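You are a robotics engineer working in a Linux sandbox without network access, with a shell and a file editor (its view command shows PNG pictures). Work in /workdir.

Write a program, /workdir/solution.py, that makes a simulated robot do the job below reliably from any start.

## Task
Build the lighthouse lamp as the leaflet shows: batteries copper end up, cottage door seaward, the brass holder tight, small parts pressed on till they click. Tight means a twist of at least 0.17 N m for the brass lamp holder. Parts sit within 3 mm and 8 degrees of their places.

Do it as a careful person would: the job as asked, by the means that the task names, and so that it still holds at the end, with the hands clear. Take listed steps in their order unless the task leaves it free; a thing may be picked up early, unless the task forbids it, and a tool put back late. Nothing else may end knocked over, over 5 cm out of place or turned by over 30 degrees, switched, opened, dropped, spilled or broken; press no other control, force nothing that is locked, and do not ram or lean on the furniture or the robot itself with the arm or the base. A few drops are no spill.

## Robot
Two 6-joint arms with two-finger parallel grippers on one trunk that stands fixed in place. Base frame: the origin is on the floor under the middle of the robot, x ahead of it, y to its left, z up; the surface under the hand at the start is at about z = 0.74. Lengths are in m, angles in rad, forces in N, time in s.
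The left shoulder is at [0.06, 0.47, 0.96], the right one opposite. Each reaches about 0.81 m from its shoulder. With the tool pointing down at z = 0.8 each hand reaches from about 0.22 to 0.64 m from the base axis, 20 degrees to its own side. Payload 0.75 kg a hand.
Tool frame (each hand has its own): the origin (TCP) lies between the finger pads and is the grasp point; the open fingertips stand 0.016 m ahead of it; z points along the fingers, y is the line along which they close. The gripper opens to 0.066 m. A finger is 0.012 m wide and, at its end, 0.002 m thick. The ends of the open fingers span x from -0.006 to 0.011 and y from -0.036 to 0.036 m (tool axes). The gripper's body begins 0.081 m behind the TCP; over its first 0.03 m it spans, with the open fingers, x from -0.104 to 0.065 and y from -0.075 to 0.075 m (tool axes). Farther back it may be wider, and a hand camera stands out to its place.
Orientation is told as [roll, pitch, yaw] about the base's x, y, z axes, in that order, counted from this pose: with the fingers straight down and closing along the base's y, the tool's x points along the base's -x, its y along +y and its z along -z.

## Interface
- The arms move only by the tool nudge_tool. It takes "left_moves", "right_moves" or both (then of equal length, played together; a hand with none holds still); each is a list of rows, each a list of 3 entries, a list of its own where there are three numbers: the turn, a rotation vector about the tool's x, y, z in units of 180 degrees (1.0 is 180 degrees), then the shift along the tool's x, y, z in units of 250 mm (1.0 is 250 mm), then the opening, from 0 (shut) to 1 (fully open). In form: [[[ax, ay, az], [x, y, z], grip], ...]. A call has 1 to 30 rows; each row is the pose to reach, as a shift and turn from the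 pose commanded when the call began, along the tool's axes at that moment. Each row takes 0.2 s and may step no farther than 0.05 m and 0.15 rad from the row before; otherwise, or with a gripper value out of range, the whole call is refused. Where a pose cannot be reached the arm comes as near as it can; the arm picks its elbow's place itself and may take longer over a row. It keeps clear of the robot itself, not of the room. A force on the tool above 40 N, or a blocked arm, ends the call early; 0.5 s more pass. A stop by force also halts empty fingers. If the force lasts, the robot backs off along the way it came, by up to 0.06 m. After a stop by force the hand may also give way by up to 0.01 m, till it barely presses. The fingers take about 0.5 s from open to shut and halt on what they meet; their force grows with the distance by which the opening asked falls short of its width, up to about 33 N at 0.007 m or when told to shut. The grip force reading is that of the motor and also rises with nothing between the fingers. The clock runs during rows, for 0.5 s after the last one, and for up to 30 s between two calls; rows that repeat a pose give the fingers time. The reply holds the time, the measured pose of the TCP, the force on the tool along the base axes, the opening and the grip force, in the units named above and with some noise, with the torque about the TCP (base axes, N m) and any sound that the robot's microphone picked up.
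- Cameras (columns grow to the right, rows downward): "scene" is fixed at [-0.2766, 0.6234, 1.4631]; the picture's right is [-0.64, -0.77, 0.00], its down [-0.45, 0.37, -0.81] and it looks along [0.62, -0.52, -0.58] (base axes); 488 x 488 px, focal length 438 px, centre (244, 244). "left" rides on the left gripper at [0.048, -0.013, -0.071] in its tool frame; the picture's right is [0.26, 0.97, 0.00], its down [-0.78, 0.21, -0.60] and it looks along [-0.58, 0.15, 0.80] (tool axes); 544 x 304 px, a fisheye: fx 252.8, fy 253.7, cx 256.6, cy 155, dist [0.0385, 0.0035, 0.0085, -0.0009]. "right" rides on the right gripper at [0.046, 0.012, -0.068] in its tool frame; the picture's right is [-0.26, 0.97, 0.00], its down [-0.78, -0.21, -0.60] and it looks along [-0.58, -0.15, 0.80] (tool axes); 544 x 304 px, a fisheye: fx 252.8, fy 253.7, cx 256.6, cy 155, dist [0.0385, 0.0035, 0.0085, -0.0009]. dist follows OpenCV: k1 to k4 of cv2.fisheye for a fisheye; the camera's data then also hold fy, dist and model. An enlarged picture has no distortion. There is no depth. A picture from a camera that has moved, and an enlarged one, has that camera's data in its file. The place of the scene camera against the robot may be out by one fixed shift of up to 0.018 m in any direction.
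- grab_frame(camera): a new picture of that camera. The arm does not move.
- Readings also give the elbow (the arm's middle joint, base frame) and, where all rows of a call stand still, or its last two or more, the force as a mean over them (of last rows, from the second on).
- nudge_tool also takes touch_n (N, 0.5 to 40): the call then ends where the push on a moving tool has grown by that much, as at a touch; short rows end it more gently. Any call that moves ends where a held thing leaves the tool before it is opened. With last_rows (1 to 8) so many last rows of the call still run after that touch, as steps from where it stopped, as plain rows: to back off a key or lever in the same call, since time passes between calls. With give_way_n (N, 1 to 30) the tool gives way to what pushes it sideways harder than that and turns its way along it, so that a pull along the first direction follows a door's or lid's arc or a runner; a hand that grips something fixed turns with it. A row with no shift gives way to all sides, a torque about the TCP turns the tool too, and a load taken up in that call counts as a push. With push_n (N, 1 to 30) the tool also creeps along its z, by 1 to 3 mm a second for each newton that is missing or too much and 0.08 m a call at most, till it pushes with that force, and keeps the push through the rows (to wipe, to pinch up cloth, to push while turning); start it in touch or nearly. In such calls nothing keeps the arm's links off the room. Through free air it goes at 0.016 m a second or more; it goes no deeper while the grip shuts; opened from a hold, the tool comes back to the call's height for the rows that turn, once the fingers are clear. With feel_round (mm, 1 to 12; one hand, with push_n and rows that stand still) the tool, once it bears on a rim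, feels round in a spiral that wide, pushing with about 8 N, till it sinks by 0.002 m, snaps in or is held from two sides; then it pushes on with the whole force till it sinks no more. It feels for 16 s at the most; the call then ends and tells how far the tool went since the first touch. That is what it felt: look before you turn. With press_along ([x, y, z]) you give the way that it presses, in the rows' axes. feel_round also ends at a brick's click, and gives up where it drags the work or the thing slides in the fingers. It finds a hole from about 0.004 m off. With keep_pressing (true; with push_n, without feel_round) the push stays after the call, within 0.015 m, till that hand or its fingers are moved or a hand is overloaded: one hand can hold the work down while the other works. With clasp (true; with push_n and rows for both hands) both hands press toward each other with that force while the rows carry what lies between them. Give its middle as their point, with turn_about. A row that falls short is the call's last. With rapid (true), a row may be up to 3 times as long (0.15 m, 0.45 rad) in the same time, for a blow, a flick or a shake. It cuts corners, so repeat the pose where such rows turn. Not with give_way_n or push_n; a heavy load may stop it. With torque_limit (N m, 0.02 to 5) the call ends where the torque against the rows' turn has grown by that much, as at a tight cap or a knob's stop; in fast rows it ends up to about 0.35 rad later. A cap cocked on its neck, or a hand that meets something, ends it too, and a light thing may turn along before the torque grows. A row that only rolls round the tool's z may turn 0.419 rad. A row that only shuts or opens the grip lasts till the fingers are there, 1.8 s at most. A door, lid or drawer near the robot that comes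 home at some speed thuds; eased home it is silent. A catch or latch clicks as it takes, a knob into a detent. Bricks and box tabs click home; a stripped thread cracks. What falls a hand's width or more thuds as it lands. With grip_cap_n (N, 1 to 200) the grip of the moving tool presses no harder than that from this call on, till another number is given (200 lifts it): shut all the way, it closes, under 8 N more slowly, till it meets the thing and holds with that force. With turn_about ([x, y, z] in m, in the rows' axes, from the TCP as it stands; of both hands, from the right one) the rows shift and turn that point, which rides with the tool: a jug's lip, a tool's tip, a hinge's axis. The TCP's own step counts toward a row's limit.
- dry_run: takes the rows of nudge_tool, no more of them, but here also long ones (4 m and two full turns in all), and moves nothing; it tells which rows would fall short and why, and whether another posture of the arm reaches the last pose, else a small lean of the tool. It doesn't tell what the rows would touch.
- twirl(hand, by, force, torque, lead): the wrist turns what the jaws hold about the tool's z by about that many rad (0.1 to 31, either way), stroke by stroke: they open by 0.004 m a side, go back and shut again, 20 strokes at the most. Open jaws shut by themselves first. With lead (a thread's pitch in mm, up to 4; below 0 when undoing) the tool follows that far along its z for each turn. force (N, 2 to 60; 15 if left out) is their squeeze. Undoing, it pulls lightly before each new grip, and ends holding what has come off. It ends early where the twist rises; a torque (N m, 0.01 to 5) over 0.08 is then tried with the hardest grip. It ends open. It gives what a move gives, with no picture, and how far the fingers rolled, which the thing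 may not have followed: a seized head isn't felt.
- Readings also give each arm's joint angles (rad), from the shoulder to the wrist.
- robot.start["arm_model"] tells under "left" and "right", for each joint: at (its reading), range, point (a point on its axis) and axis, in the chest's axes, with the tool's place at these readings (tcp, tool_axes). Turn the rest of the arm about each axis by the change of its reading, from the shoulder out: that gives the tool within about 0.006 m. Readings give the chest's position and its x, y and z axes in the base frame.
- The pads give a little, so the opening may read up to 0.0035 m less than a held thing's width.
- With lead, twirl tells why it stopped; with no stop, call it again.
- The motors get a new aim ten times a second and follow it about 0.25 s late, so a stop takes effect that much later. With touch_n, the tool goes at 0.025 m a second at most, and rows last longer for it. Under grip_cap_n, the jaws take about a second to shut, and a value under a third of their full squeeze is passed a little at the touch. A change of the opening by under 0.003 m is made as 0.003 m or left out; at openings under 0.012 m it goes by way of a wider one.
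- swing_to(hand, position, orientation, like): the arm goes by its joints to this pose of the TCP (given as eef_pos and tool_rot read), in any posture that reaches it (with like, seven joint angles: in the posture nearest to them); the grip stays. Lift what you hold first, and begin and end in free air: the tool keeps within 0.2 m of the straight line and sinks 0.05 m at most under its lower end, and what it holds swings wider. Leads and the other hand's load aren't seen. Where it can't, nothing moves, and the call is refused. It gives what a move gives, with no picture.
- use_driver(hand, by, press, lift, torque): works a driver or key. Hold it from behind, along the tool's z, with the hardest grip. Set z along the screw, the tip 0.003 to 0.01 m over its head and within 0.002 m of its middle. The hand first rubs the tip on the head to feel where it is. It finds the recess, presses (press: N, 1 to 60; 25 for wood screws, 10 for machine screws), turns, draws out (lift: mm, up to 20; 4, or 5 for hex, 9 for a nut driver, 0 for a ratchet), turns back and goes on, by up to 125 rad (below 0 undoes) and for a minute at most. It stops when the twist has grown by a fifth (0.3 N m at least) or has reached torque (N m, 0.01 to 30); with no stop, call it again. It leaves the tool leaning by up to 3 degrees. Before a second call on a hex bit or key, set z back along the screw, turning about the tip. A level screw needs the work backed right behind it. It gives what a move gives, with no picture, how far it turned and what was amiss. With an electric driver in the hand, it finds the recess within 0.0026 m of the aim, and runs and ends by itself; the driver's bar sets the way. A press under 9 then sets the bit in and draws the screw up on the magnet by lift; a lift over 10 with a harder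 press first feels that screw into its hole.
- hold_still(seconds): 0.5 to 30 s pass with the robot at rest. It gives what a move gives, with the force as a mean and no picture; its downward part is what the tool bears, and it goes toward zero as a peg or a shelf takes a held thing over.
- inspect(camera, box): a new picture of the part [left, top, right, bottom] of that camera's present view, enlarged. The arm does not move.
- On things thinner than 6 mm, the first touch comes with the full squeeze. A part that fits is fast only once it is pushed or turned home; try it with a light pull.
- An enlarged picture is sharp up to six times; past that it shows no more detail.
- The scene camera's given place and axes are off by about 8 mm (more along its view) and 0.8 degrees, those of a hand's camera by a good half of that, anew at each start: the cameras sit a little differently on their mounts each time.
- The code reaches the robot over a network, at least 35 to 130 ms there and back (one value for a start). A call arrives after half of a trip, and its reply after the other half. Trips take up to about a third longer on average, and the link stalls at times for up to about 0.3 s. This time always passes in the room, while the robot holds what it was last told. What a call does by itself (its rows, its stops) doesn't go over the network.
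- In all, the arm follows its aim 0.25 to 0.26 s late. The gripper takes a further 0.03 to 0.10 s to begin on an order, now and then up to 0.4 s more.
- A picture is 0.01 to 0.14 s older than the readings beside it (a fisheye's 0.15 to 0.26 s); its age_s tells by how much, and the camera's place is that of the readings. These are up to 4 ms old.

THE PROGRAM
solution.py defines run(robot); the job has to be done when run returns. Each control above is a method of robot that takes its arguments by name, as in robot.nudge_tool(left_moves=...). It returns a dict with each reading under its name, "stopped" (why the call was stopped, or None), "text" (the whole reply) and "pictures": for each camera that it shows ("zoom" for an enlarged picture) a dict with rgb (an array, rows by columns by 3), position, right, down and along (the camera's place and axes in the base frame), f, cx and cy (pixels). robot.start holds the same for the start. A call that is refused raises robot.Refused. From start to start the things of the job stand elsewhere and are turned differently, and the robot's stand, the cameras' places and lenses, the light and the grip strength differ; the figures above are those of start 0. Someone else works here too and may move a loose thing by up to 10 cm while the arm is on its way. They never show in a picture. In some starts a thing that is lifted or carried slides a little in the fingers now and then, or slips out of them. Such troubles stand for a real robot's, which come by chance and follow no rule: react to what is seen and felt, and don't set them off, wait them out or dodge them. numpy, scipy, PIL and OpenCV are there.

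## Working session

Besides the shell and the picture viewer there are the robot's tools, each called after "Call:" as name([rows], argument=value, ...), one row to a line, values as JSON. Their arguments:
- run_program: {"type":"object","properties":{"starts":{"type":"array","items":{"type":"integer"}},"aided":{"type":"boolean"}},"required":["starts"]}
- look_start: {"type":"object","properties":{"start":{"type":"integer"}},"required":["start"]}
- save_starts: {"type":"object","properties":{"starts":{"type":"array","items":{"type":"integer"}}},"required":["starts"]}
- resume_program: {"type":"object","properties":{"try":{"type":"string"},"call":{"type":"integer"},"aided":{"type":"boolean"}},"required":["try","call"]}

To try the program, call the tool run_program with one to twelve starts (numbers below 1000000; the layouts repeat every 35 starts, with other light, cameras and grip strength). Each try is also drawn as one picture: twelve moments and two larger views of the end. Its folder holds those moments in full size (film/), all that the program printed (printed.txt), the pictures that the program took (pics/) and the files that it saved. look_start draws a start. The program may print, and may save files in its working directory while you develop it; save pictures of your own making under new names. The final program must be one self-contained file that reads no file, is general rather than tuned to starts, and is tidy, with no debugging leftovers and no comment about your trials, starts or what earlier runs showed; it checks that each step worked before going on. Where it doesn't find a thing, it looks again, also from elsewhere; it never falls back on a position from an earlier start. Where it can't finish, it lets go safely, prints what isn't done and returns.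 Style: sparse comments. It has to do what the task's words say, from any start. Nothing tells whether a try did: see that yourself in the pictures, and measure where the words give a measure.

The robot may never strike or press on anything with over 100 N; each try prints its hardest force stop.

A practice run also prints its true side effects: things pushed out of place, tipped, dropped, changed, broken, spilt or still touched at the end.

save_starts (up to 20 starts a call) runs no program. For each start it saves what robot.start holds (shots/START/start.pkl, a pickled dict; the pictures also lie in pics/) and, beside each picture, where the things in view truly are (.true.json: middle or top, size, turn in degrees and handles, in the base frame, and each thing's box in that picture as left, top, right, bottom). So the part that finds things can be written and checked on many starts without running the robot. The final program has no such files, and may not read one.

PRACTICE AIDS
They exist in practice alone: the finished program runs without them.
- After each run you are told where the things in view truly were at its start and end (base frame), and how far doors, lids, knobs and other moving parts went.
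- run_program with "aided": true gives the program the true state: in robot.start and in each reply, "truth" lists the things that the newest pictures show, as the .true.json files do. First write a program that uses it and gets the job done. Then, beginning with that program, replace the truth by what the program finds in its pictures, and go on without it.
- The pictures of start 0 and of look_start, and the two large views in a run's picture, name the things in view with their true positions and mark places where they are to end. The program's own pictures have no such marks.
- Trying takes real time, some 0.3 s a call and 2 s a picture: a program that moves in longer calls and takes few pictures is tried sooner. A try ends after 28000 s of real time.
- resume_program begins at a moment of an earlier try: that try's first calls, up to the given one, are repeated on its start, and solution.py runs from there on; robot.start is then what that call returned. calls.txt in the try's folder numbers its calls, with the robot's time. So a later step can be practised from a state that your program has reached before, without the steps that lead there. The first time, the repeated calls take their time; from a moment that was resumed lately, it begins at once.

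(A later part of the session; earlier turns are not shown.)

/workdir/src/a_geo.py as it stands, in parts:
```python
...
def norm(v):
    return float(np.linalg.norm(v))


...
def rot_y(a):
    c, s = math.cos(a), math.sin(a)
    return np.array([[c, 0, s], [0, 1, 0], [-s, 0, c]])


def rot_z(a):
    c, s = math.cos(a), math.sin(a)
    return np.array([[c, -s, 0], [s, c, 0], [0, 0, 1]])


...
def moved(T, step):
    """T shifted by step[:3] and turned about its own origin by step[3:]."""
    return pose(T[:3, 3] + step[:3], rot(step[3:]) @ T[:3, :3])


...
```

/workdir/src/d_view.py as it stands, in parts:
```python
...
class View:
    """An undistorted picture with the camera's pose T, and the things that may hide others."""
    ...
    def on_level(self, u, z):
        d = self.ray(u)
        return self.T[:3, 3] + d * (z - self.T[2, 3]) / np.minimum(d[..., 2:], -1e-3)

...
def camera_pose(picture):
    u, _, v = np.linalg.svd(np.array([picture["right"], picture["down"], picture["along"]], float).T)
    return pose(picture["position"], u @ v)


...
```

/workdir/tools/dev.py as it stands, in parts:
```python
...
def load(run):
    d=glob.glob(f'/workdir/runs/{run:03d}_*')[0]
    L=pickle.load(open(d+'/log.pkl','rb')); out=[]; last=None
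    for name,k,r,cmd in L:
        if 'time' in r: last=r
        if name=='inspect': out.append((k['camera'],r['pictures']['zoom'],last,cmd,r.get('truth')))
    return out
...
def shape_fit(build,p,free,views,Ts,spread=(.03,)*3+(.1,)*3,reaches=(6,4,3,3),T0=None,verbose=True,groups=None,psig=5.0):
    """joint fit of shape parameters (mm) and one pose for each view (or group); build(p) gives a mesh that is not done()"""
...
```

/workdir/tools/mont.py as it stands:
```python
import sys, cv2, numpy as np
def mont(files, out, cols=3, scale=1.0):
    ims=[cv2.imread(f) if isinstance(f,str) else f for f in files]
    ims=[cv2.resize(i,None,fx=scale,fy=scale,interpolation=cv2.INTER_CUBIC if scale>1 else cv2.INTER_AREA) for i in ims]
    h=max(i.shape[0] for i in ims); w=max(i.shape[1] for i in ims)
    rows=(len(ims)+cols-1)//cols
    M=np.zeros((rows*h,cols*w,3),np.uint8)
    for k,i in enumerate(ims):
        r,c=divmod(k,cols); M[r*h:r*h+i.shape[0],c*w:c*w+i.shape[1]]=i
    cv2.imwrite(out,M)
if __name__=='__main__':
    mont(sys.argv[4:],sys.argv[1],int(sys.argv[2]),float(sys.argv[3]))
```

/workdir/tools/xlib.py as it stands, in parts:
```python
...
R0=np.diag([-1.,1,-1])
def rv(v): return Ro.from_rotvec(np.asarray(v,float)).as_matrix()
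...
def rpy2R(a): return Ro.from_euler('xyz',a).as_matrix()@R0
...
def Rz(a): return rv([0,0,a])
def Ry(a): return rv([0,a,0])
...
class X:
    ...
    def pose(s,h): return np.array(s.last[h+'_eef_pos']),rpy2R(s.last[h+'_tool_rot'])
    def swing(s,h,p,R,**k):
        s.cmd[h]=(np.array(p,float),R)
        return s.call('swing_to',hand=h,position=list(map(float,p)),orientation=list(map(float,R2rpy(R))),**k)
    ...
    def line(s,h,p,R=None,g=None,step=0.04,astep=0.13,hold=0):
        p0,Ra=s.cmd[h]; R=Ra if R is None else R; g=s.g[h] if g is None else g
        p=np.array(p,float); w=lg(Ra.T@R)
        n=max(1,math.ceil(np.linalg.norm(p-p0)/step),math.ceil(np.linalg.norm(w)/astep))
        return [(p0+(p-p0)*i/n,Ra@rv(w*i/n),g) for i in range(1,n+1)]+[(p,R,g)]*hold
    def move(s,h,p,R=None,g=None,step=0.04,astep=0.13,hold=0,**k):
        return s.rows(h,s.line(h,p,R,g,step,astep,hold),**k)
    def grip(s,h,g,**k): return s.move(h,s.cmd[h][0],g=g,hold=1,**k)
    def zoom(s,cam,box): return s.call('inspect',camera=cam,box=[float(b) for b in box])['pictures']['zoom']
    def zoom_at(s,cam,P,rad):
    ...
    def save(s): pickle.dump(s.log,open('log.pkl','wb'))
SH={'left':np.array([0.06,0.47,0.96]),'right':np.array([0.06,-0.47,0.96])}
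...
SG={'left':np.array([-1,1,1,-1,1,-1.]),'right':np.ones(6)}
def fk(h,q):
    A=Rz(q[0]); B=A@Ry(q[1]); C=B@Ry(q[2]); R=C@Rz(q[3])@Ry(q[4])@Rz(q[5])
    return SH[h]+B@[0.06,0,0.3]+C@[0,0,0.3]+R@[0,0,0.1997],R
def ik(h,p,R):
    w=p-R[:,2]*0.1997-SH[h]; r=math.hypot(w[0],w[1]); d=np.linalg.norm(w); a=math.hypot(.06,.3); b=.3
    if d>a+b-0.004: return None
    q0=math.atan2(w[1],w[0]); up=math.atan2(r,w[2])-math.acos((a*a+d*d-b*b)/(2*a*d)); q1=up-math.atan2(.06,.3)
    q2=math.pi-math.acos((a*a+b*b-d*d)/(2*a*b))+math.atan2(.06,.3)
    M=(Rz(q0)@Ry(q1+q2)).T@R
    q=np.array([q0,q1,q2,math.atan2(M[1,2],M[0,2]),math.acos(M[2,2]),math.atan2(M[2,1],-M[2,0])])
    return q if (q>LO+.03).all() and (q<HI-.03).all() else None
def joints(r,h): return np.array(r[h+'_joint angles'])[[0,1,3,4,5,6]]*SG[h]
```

View /workdir/v/a.png

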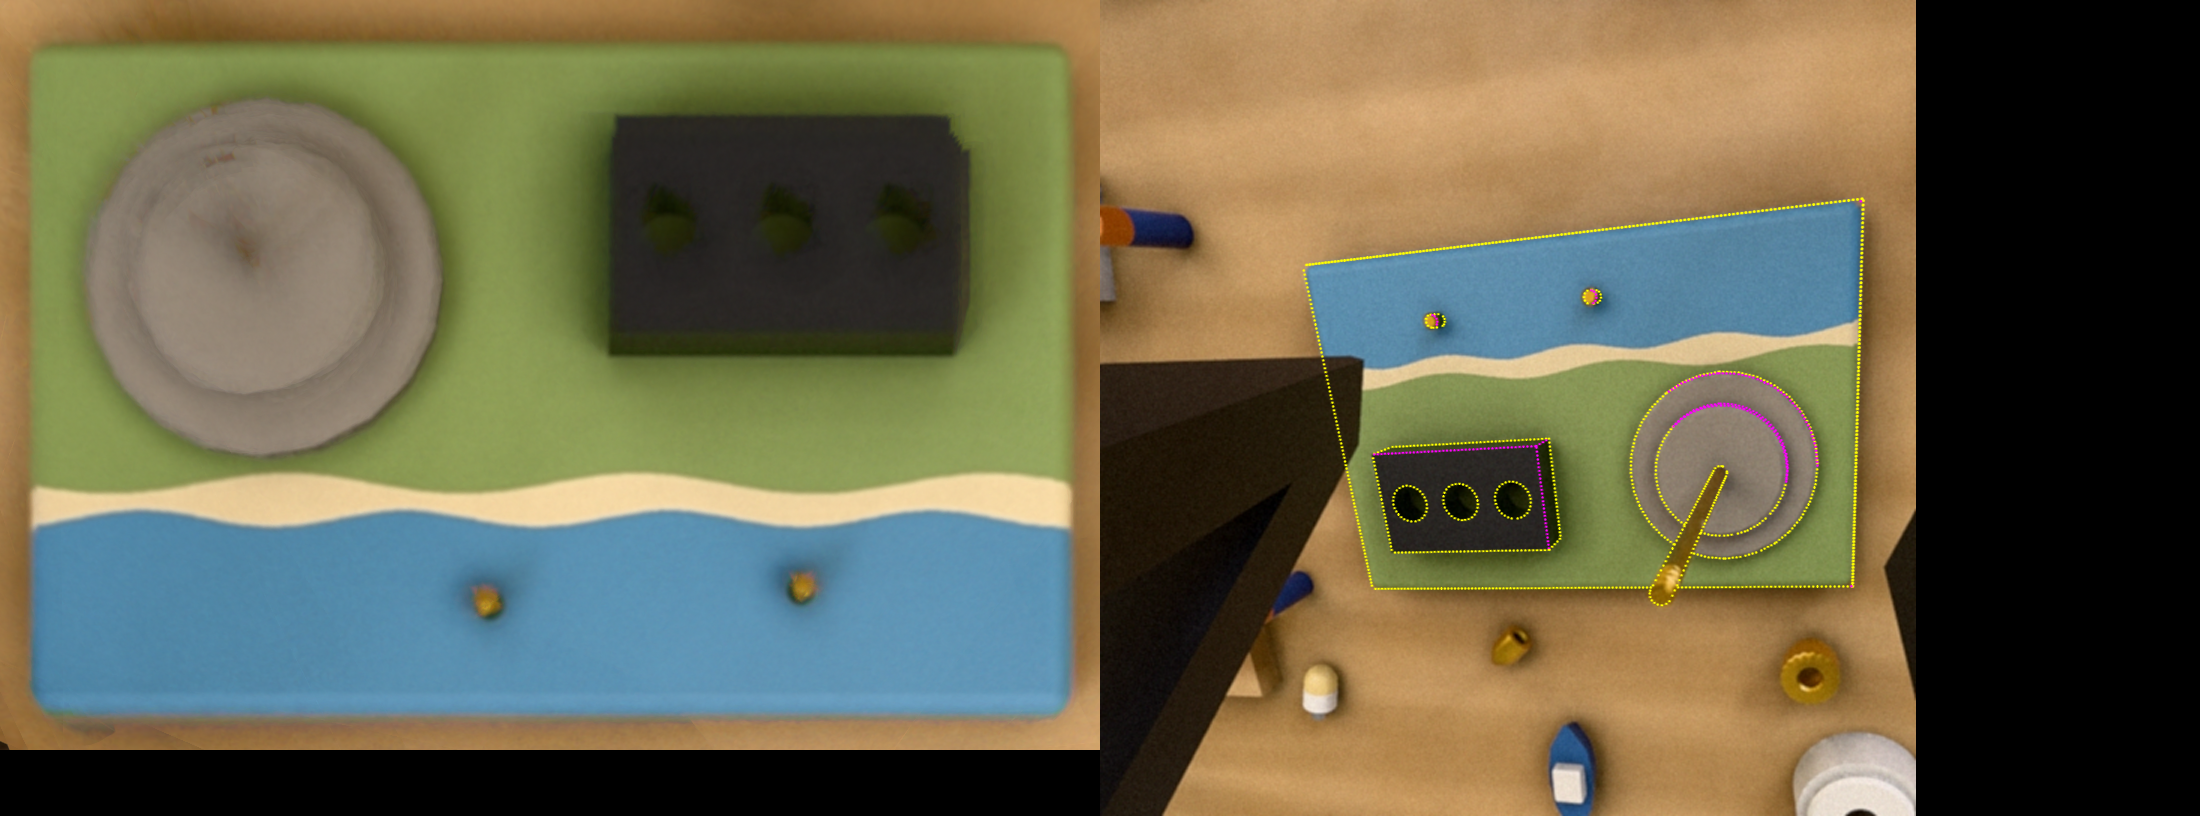

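```bash
cd /workdir; cat > exp/base3.py <<'E'
import sys; sys.path.insert(0,'/workdir/tools')
from dev import *
import base2
def base(p):
    g=type('g',(),p); m=base2.base(p); y=np.linspace(-101,101,61)
    m.line(np.c_[g.c1+g.s1*np.sin(y*2*np.pi/70)+g.k1*np.cos(y*2*np.pi/70),y,y*0+g.h])
    m.line(np.c_[g.c2+g.s2*np.sin(y*2*np.pi/52.5)+g.k2*np.cos(y*2*np.pi/52.5),y,y*0+g.h])
    return m
if __name__=='__main__':
    D=load(7); p,Ts=pickle.load(open('/workdir/exp/base2.pkl','rb')); V=[View(d[1]) for d in D]
    for k in ('h','hs','h1','h2','rh','bh','ph','z0'): p[k]+=3
    Ts=[T@pose([0,0,-.003]) for T in Ts]
    p.update(c1=-21.5,s1=-1.8,k1=0,c2=-28.7,s2=0,k2=-1.5,ry=56,p2y=-50)
    free=[k for k in p if k not in ('ry','p2y','h','hb')]
    p,Ts=shape_fit(base,p,free,V,Ts,reaches=(6,4,3,3,3))
    pickle.dump((p,Ts),open('/workdir/exp/base3.pkl','wb'))
E
cd exp; python3 base3.py
cat > err1.py <<'E'
import sys; sys.path.insert(0,'/workdir/tools')
from dev import *
import xlib
D=load(7); p,Ts=pickle.load(open('/workdir/exp/base3.pkl','rb'))
obs=[]
for (h,pic,l,cmd,t),T in zip(D,Ts):
    C=camera_pose(pic); Tt=pose(l[h+'_eef_pos'],xlib.rpy2R(l[h+'_tool_rot'])); q=xlib.joints(l,h)
    obs.append((h,C,Tt,q,inv(T)@C,cmd[h]))
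pickle.dump(obs,open('/workdir/exp/obs7.pkl','wb'))
for h in HANDS:
    O=[o for o in obs if o[0]==h]
    M=np.array([gap(inv(o[2])@o[1],inv(O[0][2])@O[0][1]) for o in O]); print(h,'mount sd',M.std(0)*1e3)
    print('fk err',np.array([gap(o[2],pose(*xlib.fk(h,o[3]))) for o in O]).std(0)*1e3)
    B=pose([.395,.125,.74])
    for o in O[:14]: print(o[3].round(2),(gap(B@o[4]@inv(o[1])@o[2],o[2])*1e3).round(1))
E
python3 err1.py
```

```text
rms 0.37 a=67.37 b=104.49 hs=15.29 rx=17.95 r1=34.68 h1=23.02 r2=24.11 h2=27.74 rr=2.50 rh=156.00 bx=24.18 by=-45.91 ba=20.33 bb=34.29 bh=33.86 pitch=22.01 hr=7.37 p1x=-45.78 p1y=12.11 p2x=-42.76 pr=2.33 ph=24.75 z0=-0.68 c1=-21.39 s1=-2.05 k1=0.01 c2=-28.74 s2=-0.51 k2=-1.57
left mount sd [0.5251 0.516  0.1857 0.965  1.3361 0.7011]
fk err [0.2833 0.2457 0.356  1.0681 1.0322 0.954 ]
[-0.71  0.7   0.67 -0.14  1.88 -0.59] [ -9.5 -31.6  -8.1  40.8 -75.   -3.4]
[-1.15  0.3   1.5   0.25  1.52 -0.92] [ -7.5 -37.2  -2.    6.9 -85.9 -44.3]
[-1.09  0.09  1.71  0.26  1.19 -1.7 ] [ -8.4 -32.7   1.5  12.9 -84.1 -42.9]
[-0.96  0.8   0.58  0.19  1.97  0.34] [-14.7 -36.2  -4.8  18.9 -83.5 -10. ]
[-1.1   0.13  1.78  0.18  1.2  -0.93] [ -8.  -36.5  -1.1   7.5 -82.5 -51.4]
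[-0.88  0.18  1.66  0.    1.24 -0.88] [ -7.6 -31.9  -3.9  27.8 -82.6 -42.4]
[-0.65  0.53  1.09 -0.14  1.67 -0.01] [-10.6 -32.3  -8.6  45.2 -73.3 -22.9]
[-0.4   0.55  1.08 -0.33  1.88  0.34] [-13.5 -30.7 -13.4  59.9 -59.1 -18.7]
[-1.06  0.02  1.82  0.25  1.04 -1.8 ] [ -9.3 -32.5   1.7  14.8 -81.6 -46. ]
[-0.96  0.39  1.23  0.17  1.54 -0.73] [ -8.4 -34.5  -1.3  23.5 -86.2 -28.1]
[-0.68  0.46  1.12 -0.01  1.66  1.12] [-15.9 -32.2  -6.8  37.  -72.  -20.9]
[-0.56  0.41  1.21 -0.07  1.54  1.38] [-16.3 -31.   -8.   41.5 -63.  -23.6]
[-0.93  0.56  1.06  0.06  1.57 -1.5 ] [ -7.4 -29.1  -2.8  26.3 -79.5 -27.6]
[-0.94  0.11  1.67 -0.03  1.25 -1.22] [ -7.4 -30.2  -4.   24.2 -83.6 -35.8]
right mount sd [0.1989 0.2475 0.1384 1.3383 0.6803 0.6994]
fk err [0.3624 0.2072 0.3911 1.032  1.0173 0.9611]
[ 1.31  0.58  1.07 -0.25  1.24  1.49] [-11.4 -28.1 -16.2 -17.6  33.4 -57.1]
[1.01 0.69 0.82 0.11 1.46 0.43] [-17.2 -27.4 -11.6 -14.2  37.9 -43.3]
[ 1.41  0.62  1.15 -0.64  1.21 -0.06] [ -9.7 -35.7 -19.4  -3.1  18.  -66.6]
[ 1.03  0.82  0.52 -0.03  1.57 -0.72] [-15.9 -32.2 -14.3  -5.4  36.6 -41.7]
[0.86 0.54 1.08 0.28 1.24 0.61] [-15.9 -24.7  -9.6  -3.4  51.5 -39.9]
[0.89 0.87 0.61 0.3  1.43 1.71] [-12.4 -25.7  -9.7 -10.2  51.1 -33. ]
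[ 1.09  0.32  1.54 -0.14  0.83  0.05] [-14.2 -29.7 -15.1  -7.9  39.9 -62.4]
[ 1.15  0.42  1.35 -0.25  0.96 -0.68] [-12.3 -33.2 -17.   -3.1  37.1 -60.6]
[ 1.3   0.87  0.55 -0.21  1.63  1.18] [-13.7 -28.8 -16.3 -20.   27.  -48.3]
[0.96 0.74 0.63 0.13 1.51 0.21] [-17.  -27.4 -11.3 -11.3  45.  -37. ]
[ 1.45  0.78  0.86 -0.65  1.39  0.23] [ -9.8 -34.7 -20.4  -2.9  17.  -61.2]
[ 1.18  0.69  0.94 -0.08  1.35  0.71] [-15.6 -28.8 -14.8 -18.   30.3 -53.7]
[0.93 0.69 0.81 0.17 1.46 0.1 ] [-17.3 -27.9 -10.4 -11.3  43.  -40.8]
[1.05 0.8  0.55 0.12 1.5  1.57] [-13.3 -25.2 -12.2 -15.8  44.7 -34.6]
```

```bash
cd /workdir/exp; cat > err2.py <<'E'
import sys; sys.path.insert(0,'/workdir/tools')
from dev import *
import xlib
obs=pickle.load(open('/workdir/exp/obs7.pkl','rb'))
def chain(h,q):
    A=rot_z(q[0]); B=A@rot_y(q[1]); C=B@rot_y(q[2]); D=C@rot_z(q[3]); E=D@rot_y(q[4]); R=E@rot_z(q[5])
    s=xlib.SH[h]; e=s+B@[.06,0,.3]; w=e+C@[0,0,.3]; t=w+R@[0,0,.1997]
    return np.array([s,s,e,w,w,w]),np.array([A[:,2],B[:,1],C[:,1],D[:,2],E[:,1],R[:,2]]),pose(t,R)
def grav(h,q):
    P,Ax,T=chain(h,q); s,e,w,t=P[0],P[2],P[3],T[:3,3]
    ms=[(0.8,s+(e-s)*.7,2),(0.75,e+(w-e)*.55,3),(0.85,w+(t-w)*.42,6)]
    return np.array([sum(m*9.81*np.cross(c-P[j],-UP)@Ax[j] for m,c,n in ms if j<n) for j in range(6)])
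def exact_q(h,C,Tt,q,M):
    T=C@inv(M)
    return xlib.ik(h,T[:3,3],T[:3,:3]) if xlib.ik(h,T[:3,3],T[:3,:3]) is not None else q
def run(terms,show=False):
    def res(x):
        B=pose([.385+x[0],.095+x[1],.74],rot_z(x[2])); k=3; out=[]; pri=[]
        for h in HANDS:
            O=[o for o in obs if o[0]==h]; par={}
            for name,n,sd in terms: par[name]=x[k:k+n]; pri.append(x[k:k+n]/sd); k+=n
            for _,C,Tt,q,Cb,cmd in O:
                qq=q+par['off']; g=grav(h,q)
                if 'sag' in par: qq=qq+par['sag']*g
                if 'gain' in par: qq=qq+par['gain']*(q-[0,.4,1.2,0,1.5,0])
                if 'sgn' in par: qq=qq+par['sgn']*np.tanh(g/.05)
                if 'lag' in par:
                    qc=xlib.ik(h,*cmd); qq=qq+par['lag']*(qc-q)
                F=chain(h,qq)[2]
                if 'base' in par: F=moved(pose(xlib.SH[h]),par['base'])@inv(pose(xlib.SH[h]))@F
                Cp=F@inv(chain(h,q)[2])@C@moved(np.eye(4),par['cam'])
                M=inv(Tt)@C
                out.append(gap(B@Cb@inv(M),Cp@inv(M))/([.0005]*3+[.002]*3))
            res.par[h]=par
        res.out=np.array(out)*([.5]*3+[2]*3)
        return np.concatenate(out+pri)
    res.par={}
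    n=3+2*sum(t[1] for t in terms); r=least_squares(res,np.zeros(n)); res(r.x)
    print([t[0] for t in terms],'base',r.x[:3],'rms L',res.out[:45].std(0).round(2),'R',res.out[45:].std(0).round(2))
    for h in HANDS:
        for k,v in res.par[h].items(): print('  ',h,k,(v*1e3).round(1))
    return res.out
if __name__=='__main__':
    o=('off',6,.05); c=('cam',6,.006)
    run([o,c]); run([o,c,('sag',6,.05)]); run([o,c,('sag',6,.05),('lag',6,2)]); out=run([o,c,('sag',6,.05),('gain',6,.02),('sgn',6,.02)])
    for r,ob in list(zip(out,obs))[:20]: print(r.round(1),ob[3].round(2))
E
time python3 err2.py
```

```text
['off', 'cam'] base [ 0.0294  0.0547 -0.0081] rms L [0.61 0.44 0.68 1.68 2.86 2.34] R [0.67 0.57 1.37 2.08 3.71 2.91]
   left off [-29.6   7.   -2.4  78.1 -32.   -1.8]
   left cam [-3.   1.8  5.5 -4.8  0.6  0.7]
   right off [-22.3  12.3  -4.6  26.   21.3  34.5]
   right cam [ 3.5 -6.8  4.5 -1.8 -4.2 -3.2]
['off', 'cam', 'sag'] base [ 0.0299  0.0548 -0.0079] rms L [0.6  0.43 0.61 1.71 2.93 2.34] R [0.66 0.64 1.32 1.69 3.11 3.14]
   left off [-28.7  10.7 -16.6  78.1 -32.5  -1.2]
   left cam [-3.   1.9  5.3 -4.8  0.5  0.7]
   left sag [-0.  -0.4  3.8  1.3 -5.7 -0. ]
   right off [-23.   29.3   4.2  26.6  22.3  33.8]
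   right cam [ 3.4 -6.   3.4 -2.6 -4.  -3.1]
   right sag [ -0.   -1.4  -3.1 -10.9 -10.4   0. ]
['off', 'cam', 'sag', 'lag'] base [ 0.0299  0.0548 -0.0079] rms L [0.6  0.44 0.61 1.71 2.87 2.32] R [0.67 0.63 1.31 1.58 3.08 3.18]
   left off [-28.7  10.1 -17.8  78.1 -32.4  -1.2]
   left cam [-3.   1.9  5.4 -4.9  0.5  0.7]
   left sag [-0.  -0.3  4.2 -0.7 -5.5  0. ]
   left lag [ -49.1   -8.4   29.2 -107.5   30.9  -42.3]
   right off [-23.1  31.7  10.   26.4  21.7  33.9]
   right cam [ 3.4 -5.9  3.2 -2.4 -4.  -3. ]
   right sag [  0.   -1.7  -4.6 -11.  -10.    0. ]
   right lag [176.6  -1.6 -42.1   2.7   0.7 -79.3]
['off', 'cam', 'sag', 'gain', 'sgn'] base [ 0.0312  0.0547 -0.0082] rms L [0.52 0.37 0.62 1.7  2.69 1.56] R [0.7  0.52 1.11 1.99 2.92 2.53]
   left off [-27.8   4.7 -32.9  78.1 -27.9   1.2]
   left cam [-3.   1.7  5.8 -4.8  0.5  0.8]
   left sag [-0.   0.9  6.9 10.9 15.2 -0. ]
   left gain [-1.   5.4 15.3  4.6 18.8  0.5]
   left sgn [ 0.   0.8 -5.3 -0.4 -0.6 -0. ]
   right off [-19.3  -3.2  11.6  26.2  44.9  33.9]
   right cam [ 3.  -5.1  2.2 -3.  -3.6 -2.6]
   right sag [ 0.   3.2 -6.1  1.3 17.7 -0. ]
   right gain [-4.7 -0.9 19.6  3.9 18.1 -2.2]
   right sgn [  0.   -0.5   1.8  -1.9 -23.1   0. ]
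[ 0.  -0.1 -0.4  0.7  0.5 -0.8] [-0.71  0.7   0.67 -0.14  1.88 -0.59]
[-0.3 -0.7 -0.5 -0.2 -3.4  2. ] [-1.15  0.3   1.5   0.25  1.52 -0.92]
[-0.5  0.1 -0.2 -1.1 -3.5  1.9] [-1.09  0.09  1.71  0.26  1.19 -1.7 ]
[-0.2 -0.2 -0.1  0.8 -1.3  1.1] [-0.96  0.8   0.58  0.19  1.97  0.34]
[ 0.1  0.1  0.1  0.  -1.7  1.8] [-1.1   0.13  1.78  0.18  1.2  -0.93]
[-0.4 -0.2  0.2  0.7 -2.1 -0. ] [-0.88  0.18  1.66  0.    1.24 -0.88]
[ 0.  -0.3  0.2  1.   0.4 -1.1] [-0.65  0.53  1.09 -0.14  1.67 -0.01]
[ 0.5 -0.  -1.4 -0.2  0.  -1.1] [-0.4   0.55  1.08 -0.33  1.88  0.34]
[-0.1 -0.2  0.1 -0.6 -2.4  1.4] [-1.06  0.02  1.82  0.25  1.04 -1.8 ]
[-1.1 -0.1  0.2  0.4 -2.5  1. ] [-0.96  0.39  1.23  0.17  1.54 -0.73]
[ 0.1  0.6 -0.9 -1.8 -1.2  0.7] [-0.68  0.46  1.12 -0.01  1.66  1.12]
[ 0.6  0.5 -1.8 -4.2  2.5  0.5] [-0.56  0.41  1.21 -0.07  1.54  1.38]
[ 0.1  0.2  1.2 -1.7  2.1 -0.8] [-0.93  0.56  1.06  0.06  1.57 -1.5 ]
[-0.3  0.2 -0.  -0.4 -1.5 -0.4] [-0.94  0.11  1.67 -0.03  1.25 -1.22]
[-0.8 -0.1 -0.3 -0.5 -2.4  0.9] [-1.02  0.36  1.29  0.11  1.61 -0.96]
[-0.4  0.5  0.4 -0.3 -2.9  3.6] [-0.96  0.16  1.77  0.21  1.06  0.7 ]
[ 0.4 -0.3  0.1  1.8  1.5 -1.4] [-0.52  0.59  1.07 -0.27  1.74 -0.13]
[-0.   0.   0.1 -0.9  2.3 -0.5] [-0.62  0.48  1.2  -0.18  1.55  0.56]
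[ 0.3  0.1 -0.  -1.2  1.8  0.7] [-0.93  0.29  1.34  0.11  1.45 -1.66]
[ 0.4 -0.3 -0.1  1.1  2.3 -1.3] [-0.57  0.38  1.3  -0.22  1.54  0.05]
real	0m27.577s
user	0m28.756s
sys	0m0.073s
```

```bash
cd /workdir; cat >> tools/xlib.py <<'E'
OFF1={'left':np.array([-29.6,7.,-2.4,78.1,-32.,-1.8])*1e-3,'right':np.array([-22.3,12.3,-4.6,26.,21.3,34.5])*1e-3}
def to_read(h,p,R):
    q=ik(h,np.array(p,float),R)
    return None if q is None else fk(h,q-OFF1[h])
E
python3 - <<'E'
import sys; sys.path.insert(0,'/workdir/tools')
from dev import *
v=View(pickle.load(open('shots/1/start.pkl','rb'))['pictures']['scene'])
for n,u,z in (('boat',(220,176),.75),('chim',(330,162),.747),('buoy',(440,131),.748),('jig',(318,124),.755),('bulb',(276,149),.748)): print(n,v.on_level(u,z))
E
cat > solution.py <<'E'
import sys; sys.path.insert(0,'/workdir/tools')
from xlib import *
def run(robot):
    x=X(robot); rng=np.random.default_rng(0); names=[]
    x.swing('right',[0.25,-0.4,1.05],R0)
    parts={'left':[('ring59',.583,.261,.754,.04),('ring55',.236,.201,.754,.04),('ring51',.499,.581,.754,.04),('ring47',.327,.309,.754,.035),('ring43',.398,.54,.754,.035),('gallery',.309,.521,.749,.04),('glass',.549,.442,.767,.045),('dome',.355,.395,.759,.04),('holder',.517,.239,.751,.022),('finial',.512,.101,.747,.022),('boat',.585,.125,.75,.04)],
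     'right':[('battery',.228,-.027,.765,.035),('cottage',.313,-.096,.769,.065),('roof',.415,-.207,.758,.06),('bulb',.538,-.004,.748,.025),('chimney',.425,-.04,.747,.03),('buoy',.285,-.235,.748,.03),('jig',.52,-.12,.75,.12)]}
    for h in ('left','right'):
        s=1 if h=='left' else -1
        x.swing(h,[0.3,0.25*s,1.02],R0)
        for g in (1,.7,.4,.2,0):
            x.move(h,x.cmd[h][0],g=g,hold=5); x.zoom(h,[136,34,376,274]); names.append('finger')
        x.grip(h,1)
        for name,*B,rad in parts[h]:
            B=np.array(B); got=[]
            for k in range(6000):
                yaw=rng.uniform(-2.2,2.2)-0.3*s; t=rng.normal(0,0.4,2)
                R=rv([t[0],t[1],0])@Rz(yaw)@R0
                a=rng.uniform(0.4,0.62); d=rng.uniform(0.17,0.22)+max(0,rad-.04)*1.3
                v=R@np.array([-math.sin(a),.14*s,math.cos(a)]); v/=np.linalg.norm(v)
                p=B-v*d-R@[0.048,-0.013*s,-0.071]
                body=np.array([p+R@[a_,b_,c_] for a_ in (-.104,.08) for b_ in (-.075,.075) for c_ in (-.08,-.11)]+[p+R@[0,b_,.016] for b_ in (-.036,.036)])
                if body[:,2].min()<.825 or body[:,0].max()>.63: continue
                if body[:,2].min()<.92 and np.hypot(*(body.mean(0)[:2]-[.432,.206]))<.17 or np.hypot(*(p[:2]-[.432,.206]))<.09: continue
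                pr=to_read(h,p,R)
                if pr is None: continue
                q=ik(h,*pr); up=pr[0].copy(); up[2]=.97
                if q is None or ik(h,up,pr[1]) is None or q[4]<0.3 or abs(q[3])>1.3 or abs(q[5])>2.8: continue
                got.append((v,pr,up))
                if len(got)>150: break
            if not got: print('none',name); continue
            sel=[min(got,key=lambda g:-g[0][2])]
            while len(sel)<4: sel.append(max(got,key=lambda g:min(np.linalg.norm(g[0]-a[0]) for a in sel)))
            for v,pr,up in sel:
                c=x.cmd[h][0].copy(); c[2]=max(c[2],.97); x.move(h,c)
                try: x.swing(h,up+[0,0,.0],pr[1],like=list(map(float,np.insert(ik(h,up,pr[1])*SG[h],2,0))))
                except robot.Refused as e: print(e); continue
                r=x.move(h,*pr,hold=2)
                if r['stopped']: print(r['stopped'])
                q=joints(r,h); pt,Rt=fk(h,q+OFF1[h]); p,R=x.pose(h)
                x.zoom_at(h,p+R@Rt.T@(B-pt),rad*1.25); names.append(name)
        c=x.cmd[h][0].copy(); c[2]=max(c[2],.97); x.move(h,c)
        x.swing(h,[0.25,0.45*s,1.05],R0)
    x.swing('left',[0.3,0.08,1.0],R0)
    for k,(p,R) in enumerate([([.3,-.06,1.0],Rz(1.57)@Ry(-.9)@R0),([.22,-.06,1.0],Rz(1.0)@Ry(-.9)@R0)]):
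        x.swing('right',p,R)
        for g in (1,.4,0):
            x.move('left',x.cmd['left'][0],g=g,hold=5); x.zoom_at('right',[.3,.08,1.04],.09); names.append('otherfinger')
    x.zoom_at('scene',[.3,.08,1.08],.15); names.append('scene')
    x.save(); pickle.dump(names,open('names.pkl','wb'))
E
```

```text
boat [0.5832 0.1199 0.75  ]
chim [ 0.4354 -0.0364  0.747 ]
buoy [ 0.2983 -0.254   0.748 ]
jig [ 0.513  -0.1285  0.755 ]
bulb [ 0.5433 -0.0141  0.748 ]
```

```bash
cd /workdir; sed -i "s/('boat',.585,.125,.75,.04)/('boat',.58,.128,.75,.04)/; s/('chimney',.425,-.04,/('chimney',.43,-.027,/; s/('buoy',.285,-.235,/('buoy',.293,-.243,/; s/('jig',.52,-.12,/('jig',.508,-.12,/" solution.py
```

```text
(no output)
```

Call:
run_program(starts=[1], aided=true)

```text
start 1: the program ran to its end; ended at 372 s after 285 calls; force stops 0; side effects: none; picture: runs/008_start1/film.png
truly, at the start (base frame, m): tower ring middle [0.583, 0.261, 0.754], turned -14.0 degrees; tower ring middle [0.236, 0.201, 0.754], turned -34.0 degrees; tower ring middle [0.499, 0.581, 0.754], turned -4.0 degrees; tower ring middle [0.327, 0.309, 0.754], turned 2.0 degrees; tower ring middle [0.398, 0.54, 0.754], turned 44.0 degrees; night light battery middle [0.228, -0.027, 0.765], turned -49.0 degrees; night light battery middle [0.481, -0.005, 0.765], turned -42.0 degrees; night light battery middle [0.323, -0.021, 0.765], turned -134.0 degrees; lighthouse gallery middle [0.309, 0.521, 0.749], turned 133.0 degrees; lantern glass middle [0.549, 0.442, 0.767], turned 35.0 degrees; lantern dome middle [0.355, 0.395, 0.759], turned -51.0 degrees; toy cottage middle [0.313, -0.096, 0.769], turned -102.0 degrees; cottage roof middle [0.415, -0.207, 0.758], turned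 4.0 degrees; brass lamp holder middle [0.517, 0.239, 0.751], turned -80.0 degrees; night light bulb middle [0.538, -0.004, 0.748], turned 164.0 degrees; brass finial middle [0.512, 0.101, 0.747], turned -48.0 degrees
truly, at the end (base frame, m): tower ring middle [0.583, 0.261, 0.754], turned -14.0 degrees; tower ring middle [0.236, 0.201, 0.754], turned -34.0 degrees; tower ring middle [0.499, 0.581, 0.754], turned -4.0 degrees; tower ring middle [0.327, 0.309, 0.754], turned 2.0 degrees; tower ring middle [0.398, 0.54, 0.754], turned 44.0 degrees; night light battery middle [0.228, -0.027, 0.765], turned -49.0 degrees; night light battery middle [0.481, -0.005, 0.765], turned -42.0 degrees; night light battery middle [0.323, -0.021, 0.765], turned -134.0 degrees; lighthouse gallery middle [0.309, 0.521, 0.749], turned 133.0 degrees; lantern glass middle [0.549, 0.442, 0.767], turned 35.0 degrees; lantern dome middle [0.355, 0.395, 0.759], turned -51.0 degrees; toy cottage middle [0.313, -0.096, 0.769], turned -102.0 degrees; cottage roof middle [0.415, -0.207, 0.758], turned 4.0 degrees; brass lamp holder middle [0.517, 0.239, 0.751], turned -80.0 degrees; night light bulb middle [0.538, -0.004, 0.748], turned 164.0 degrees; brass finial middle [0.512, 0.101, 0.747], turned -48.0 degrees
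none holder
none finial
none boat
```

```bash
cd /workdir; python3 - <<'E'
import sys; sys.path.insert(0,'/workdir/tools')
from dev import *
D=load(8); N=pickle.load(open(glob.glob('runs/008*/names.pkl')[0],'rb'))
from collections import Counter; print(Counter(N))
I=[d[1]['rgb'][...,::-1] for d in D]
mont([i for i,n in zip(I,N) if n in ('ring59','ring47','gallery','glass','dome','holder','finial','boat')],'v/a.png',8,.42)
mont([i for i,n in zip(I,N) if n in ('battery','cottage','roof','bulb','chimney','buoy','jig')],'v/b.png',8,.42)
mont([i for i,n in zip(I,N) if 'finger' in n or n=='scene'],'v/c.png',5,.6)
E
```

```text
Counter({'finger': 10, 'otherfinger': 6, 'ring59': 4, 'ring55': 4, 'ring51': 4, 'ring47': 4, 'ring43': 4, 'gallery': 4, 'glass': 4, 'dome': 4, 'battery': 4, 'cottage': 4, 'roof': 4, 'bulb': 4, 'chimney': 4, 'buoy': 4, 'jig': 4, 'scene': 1})
```

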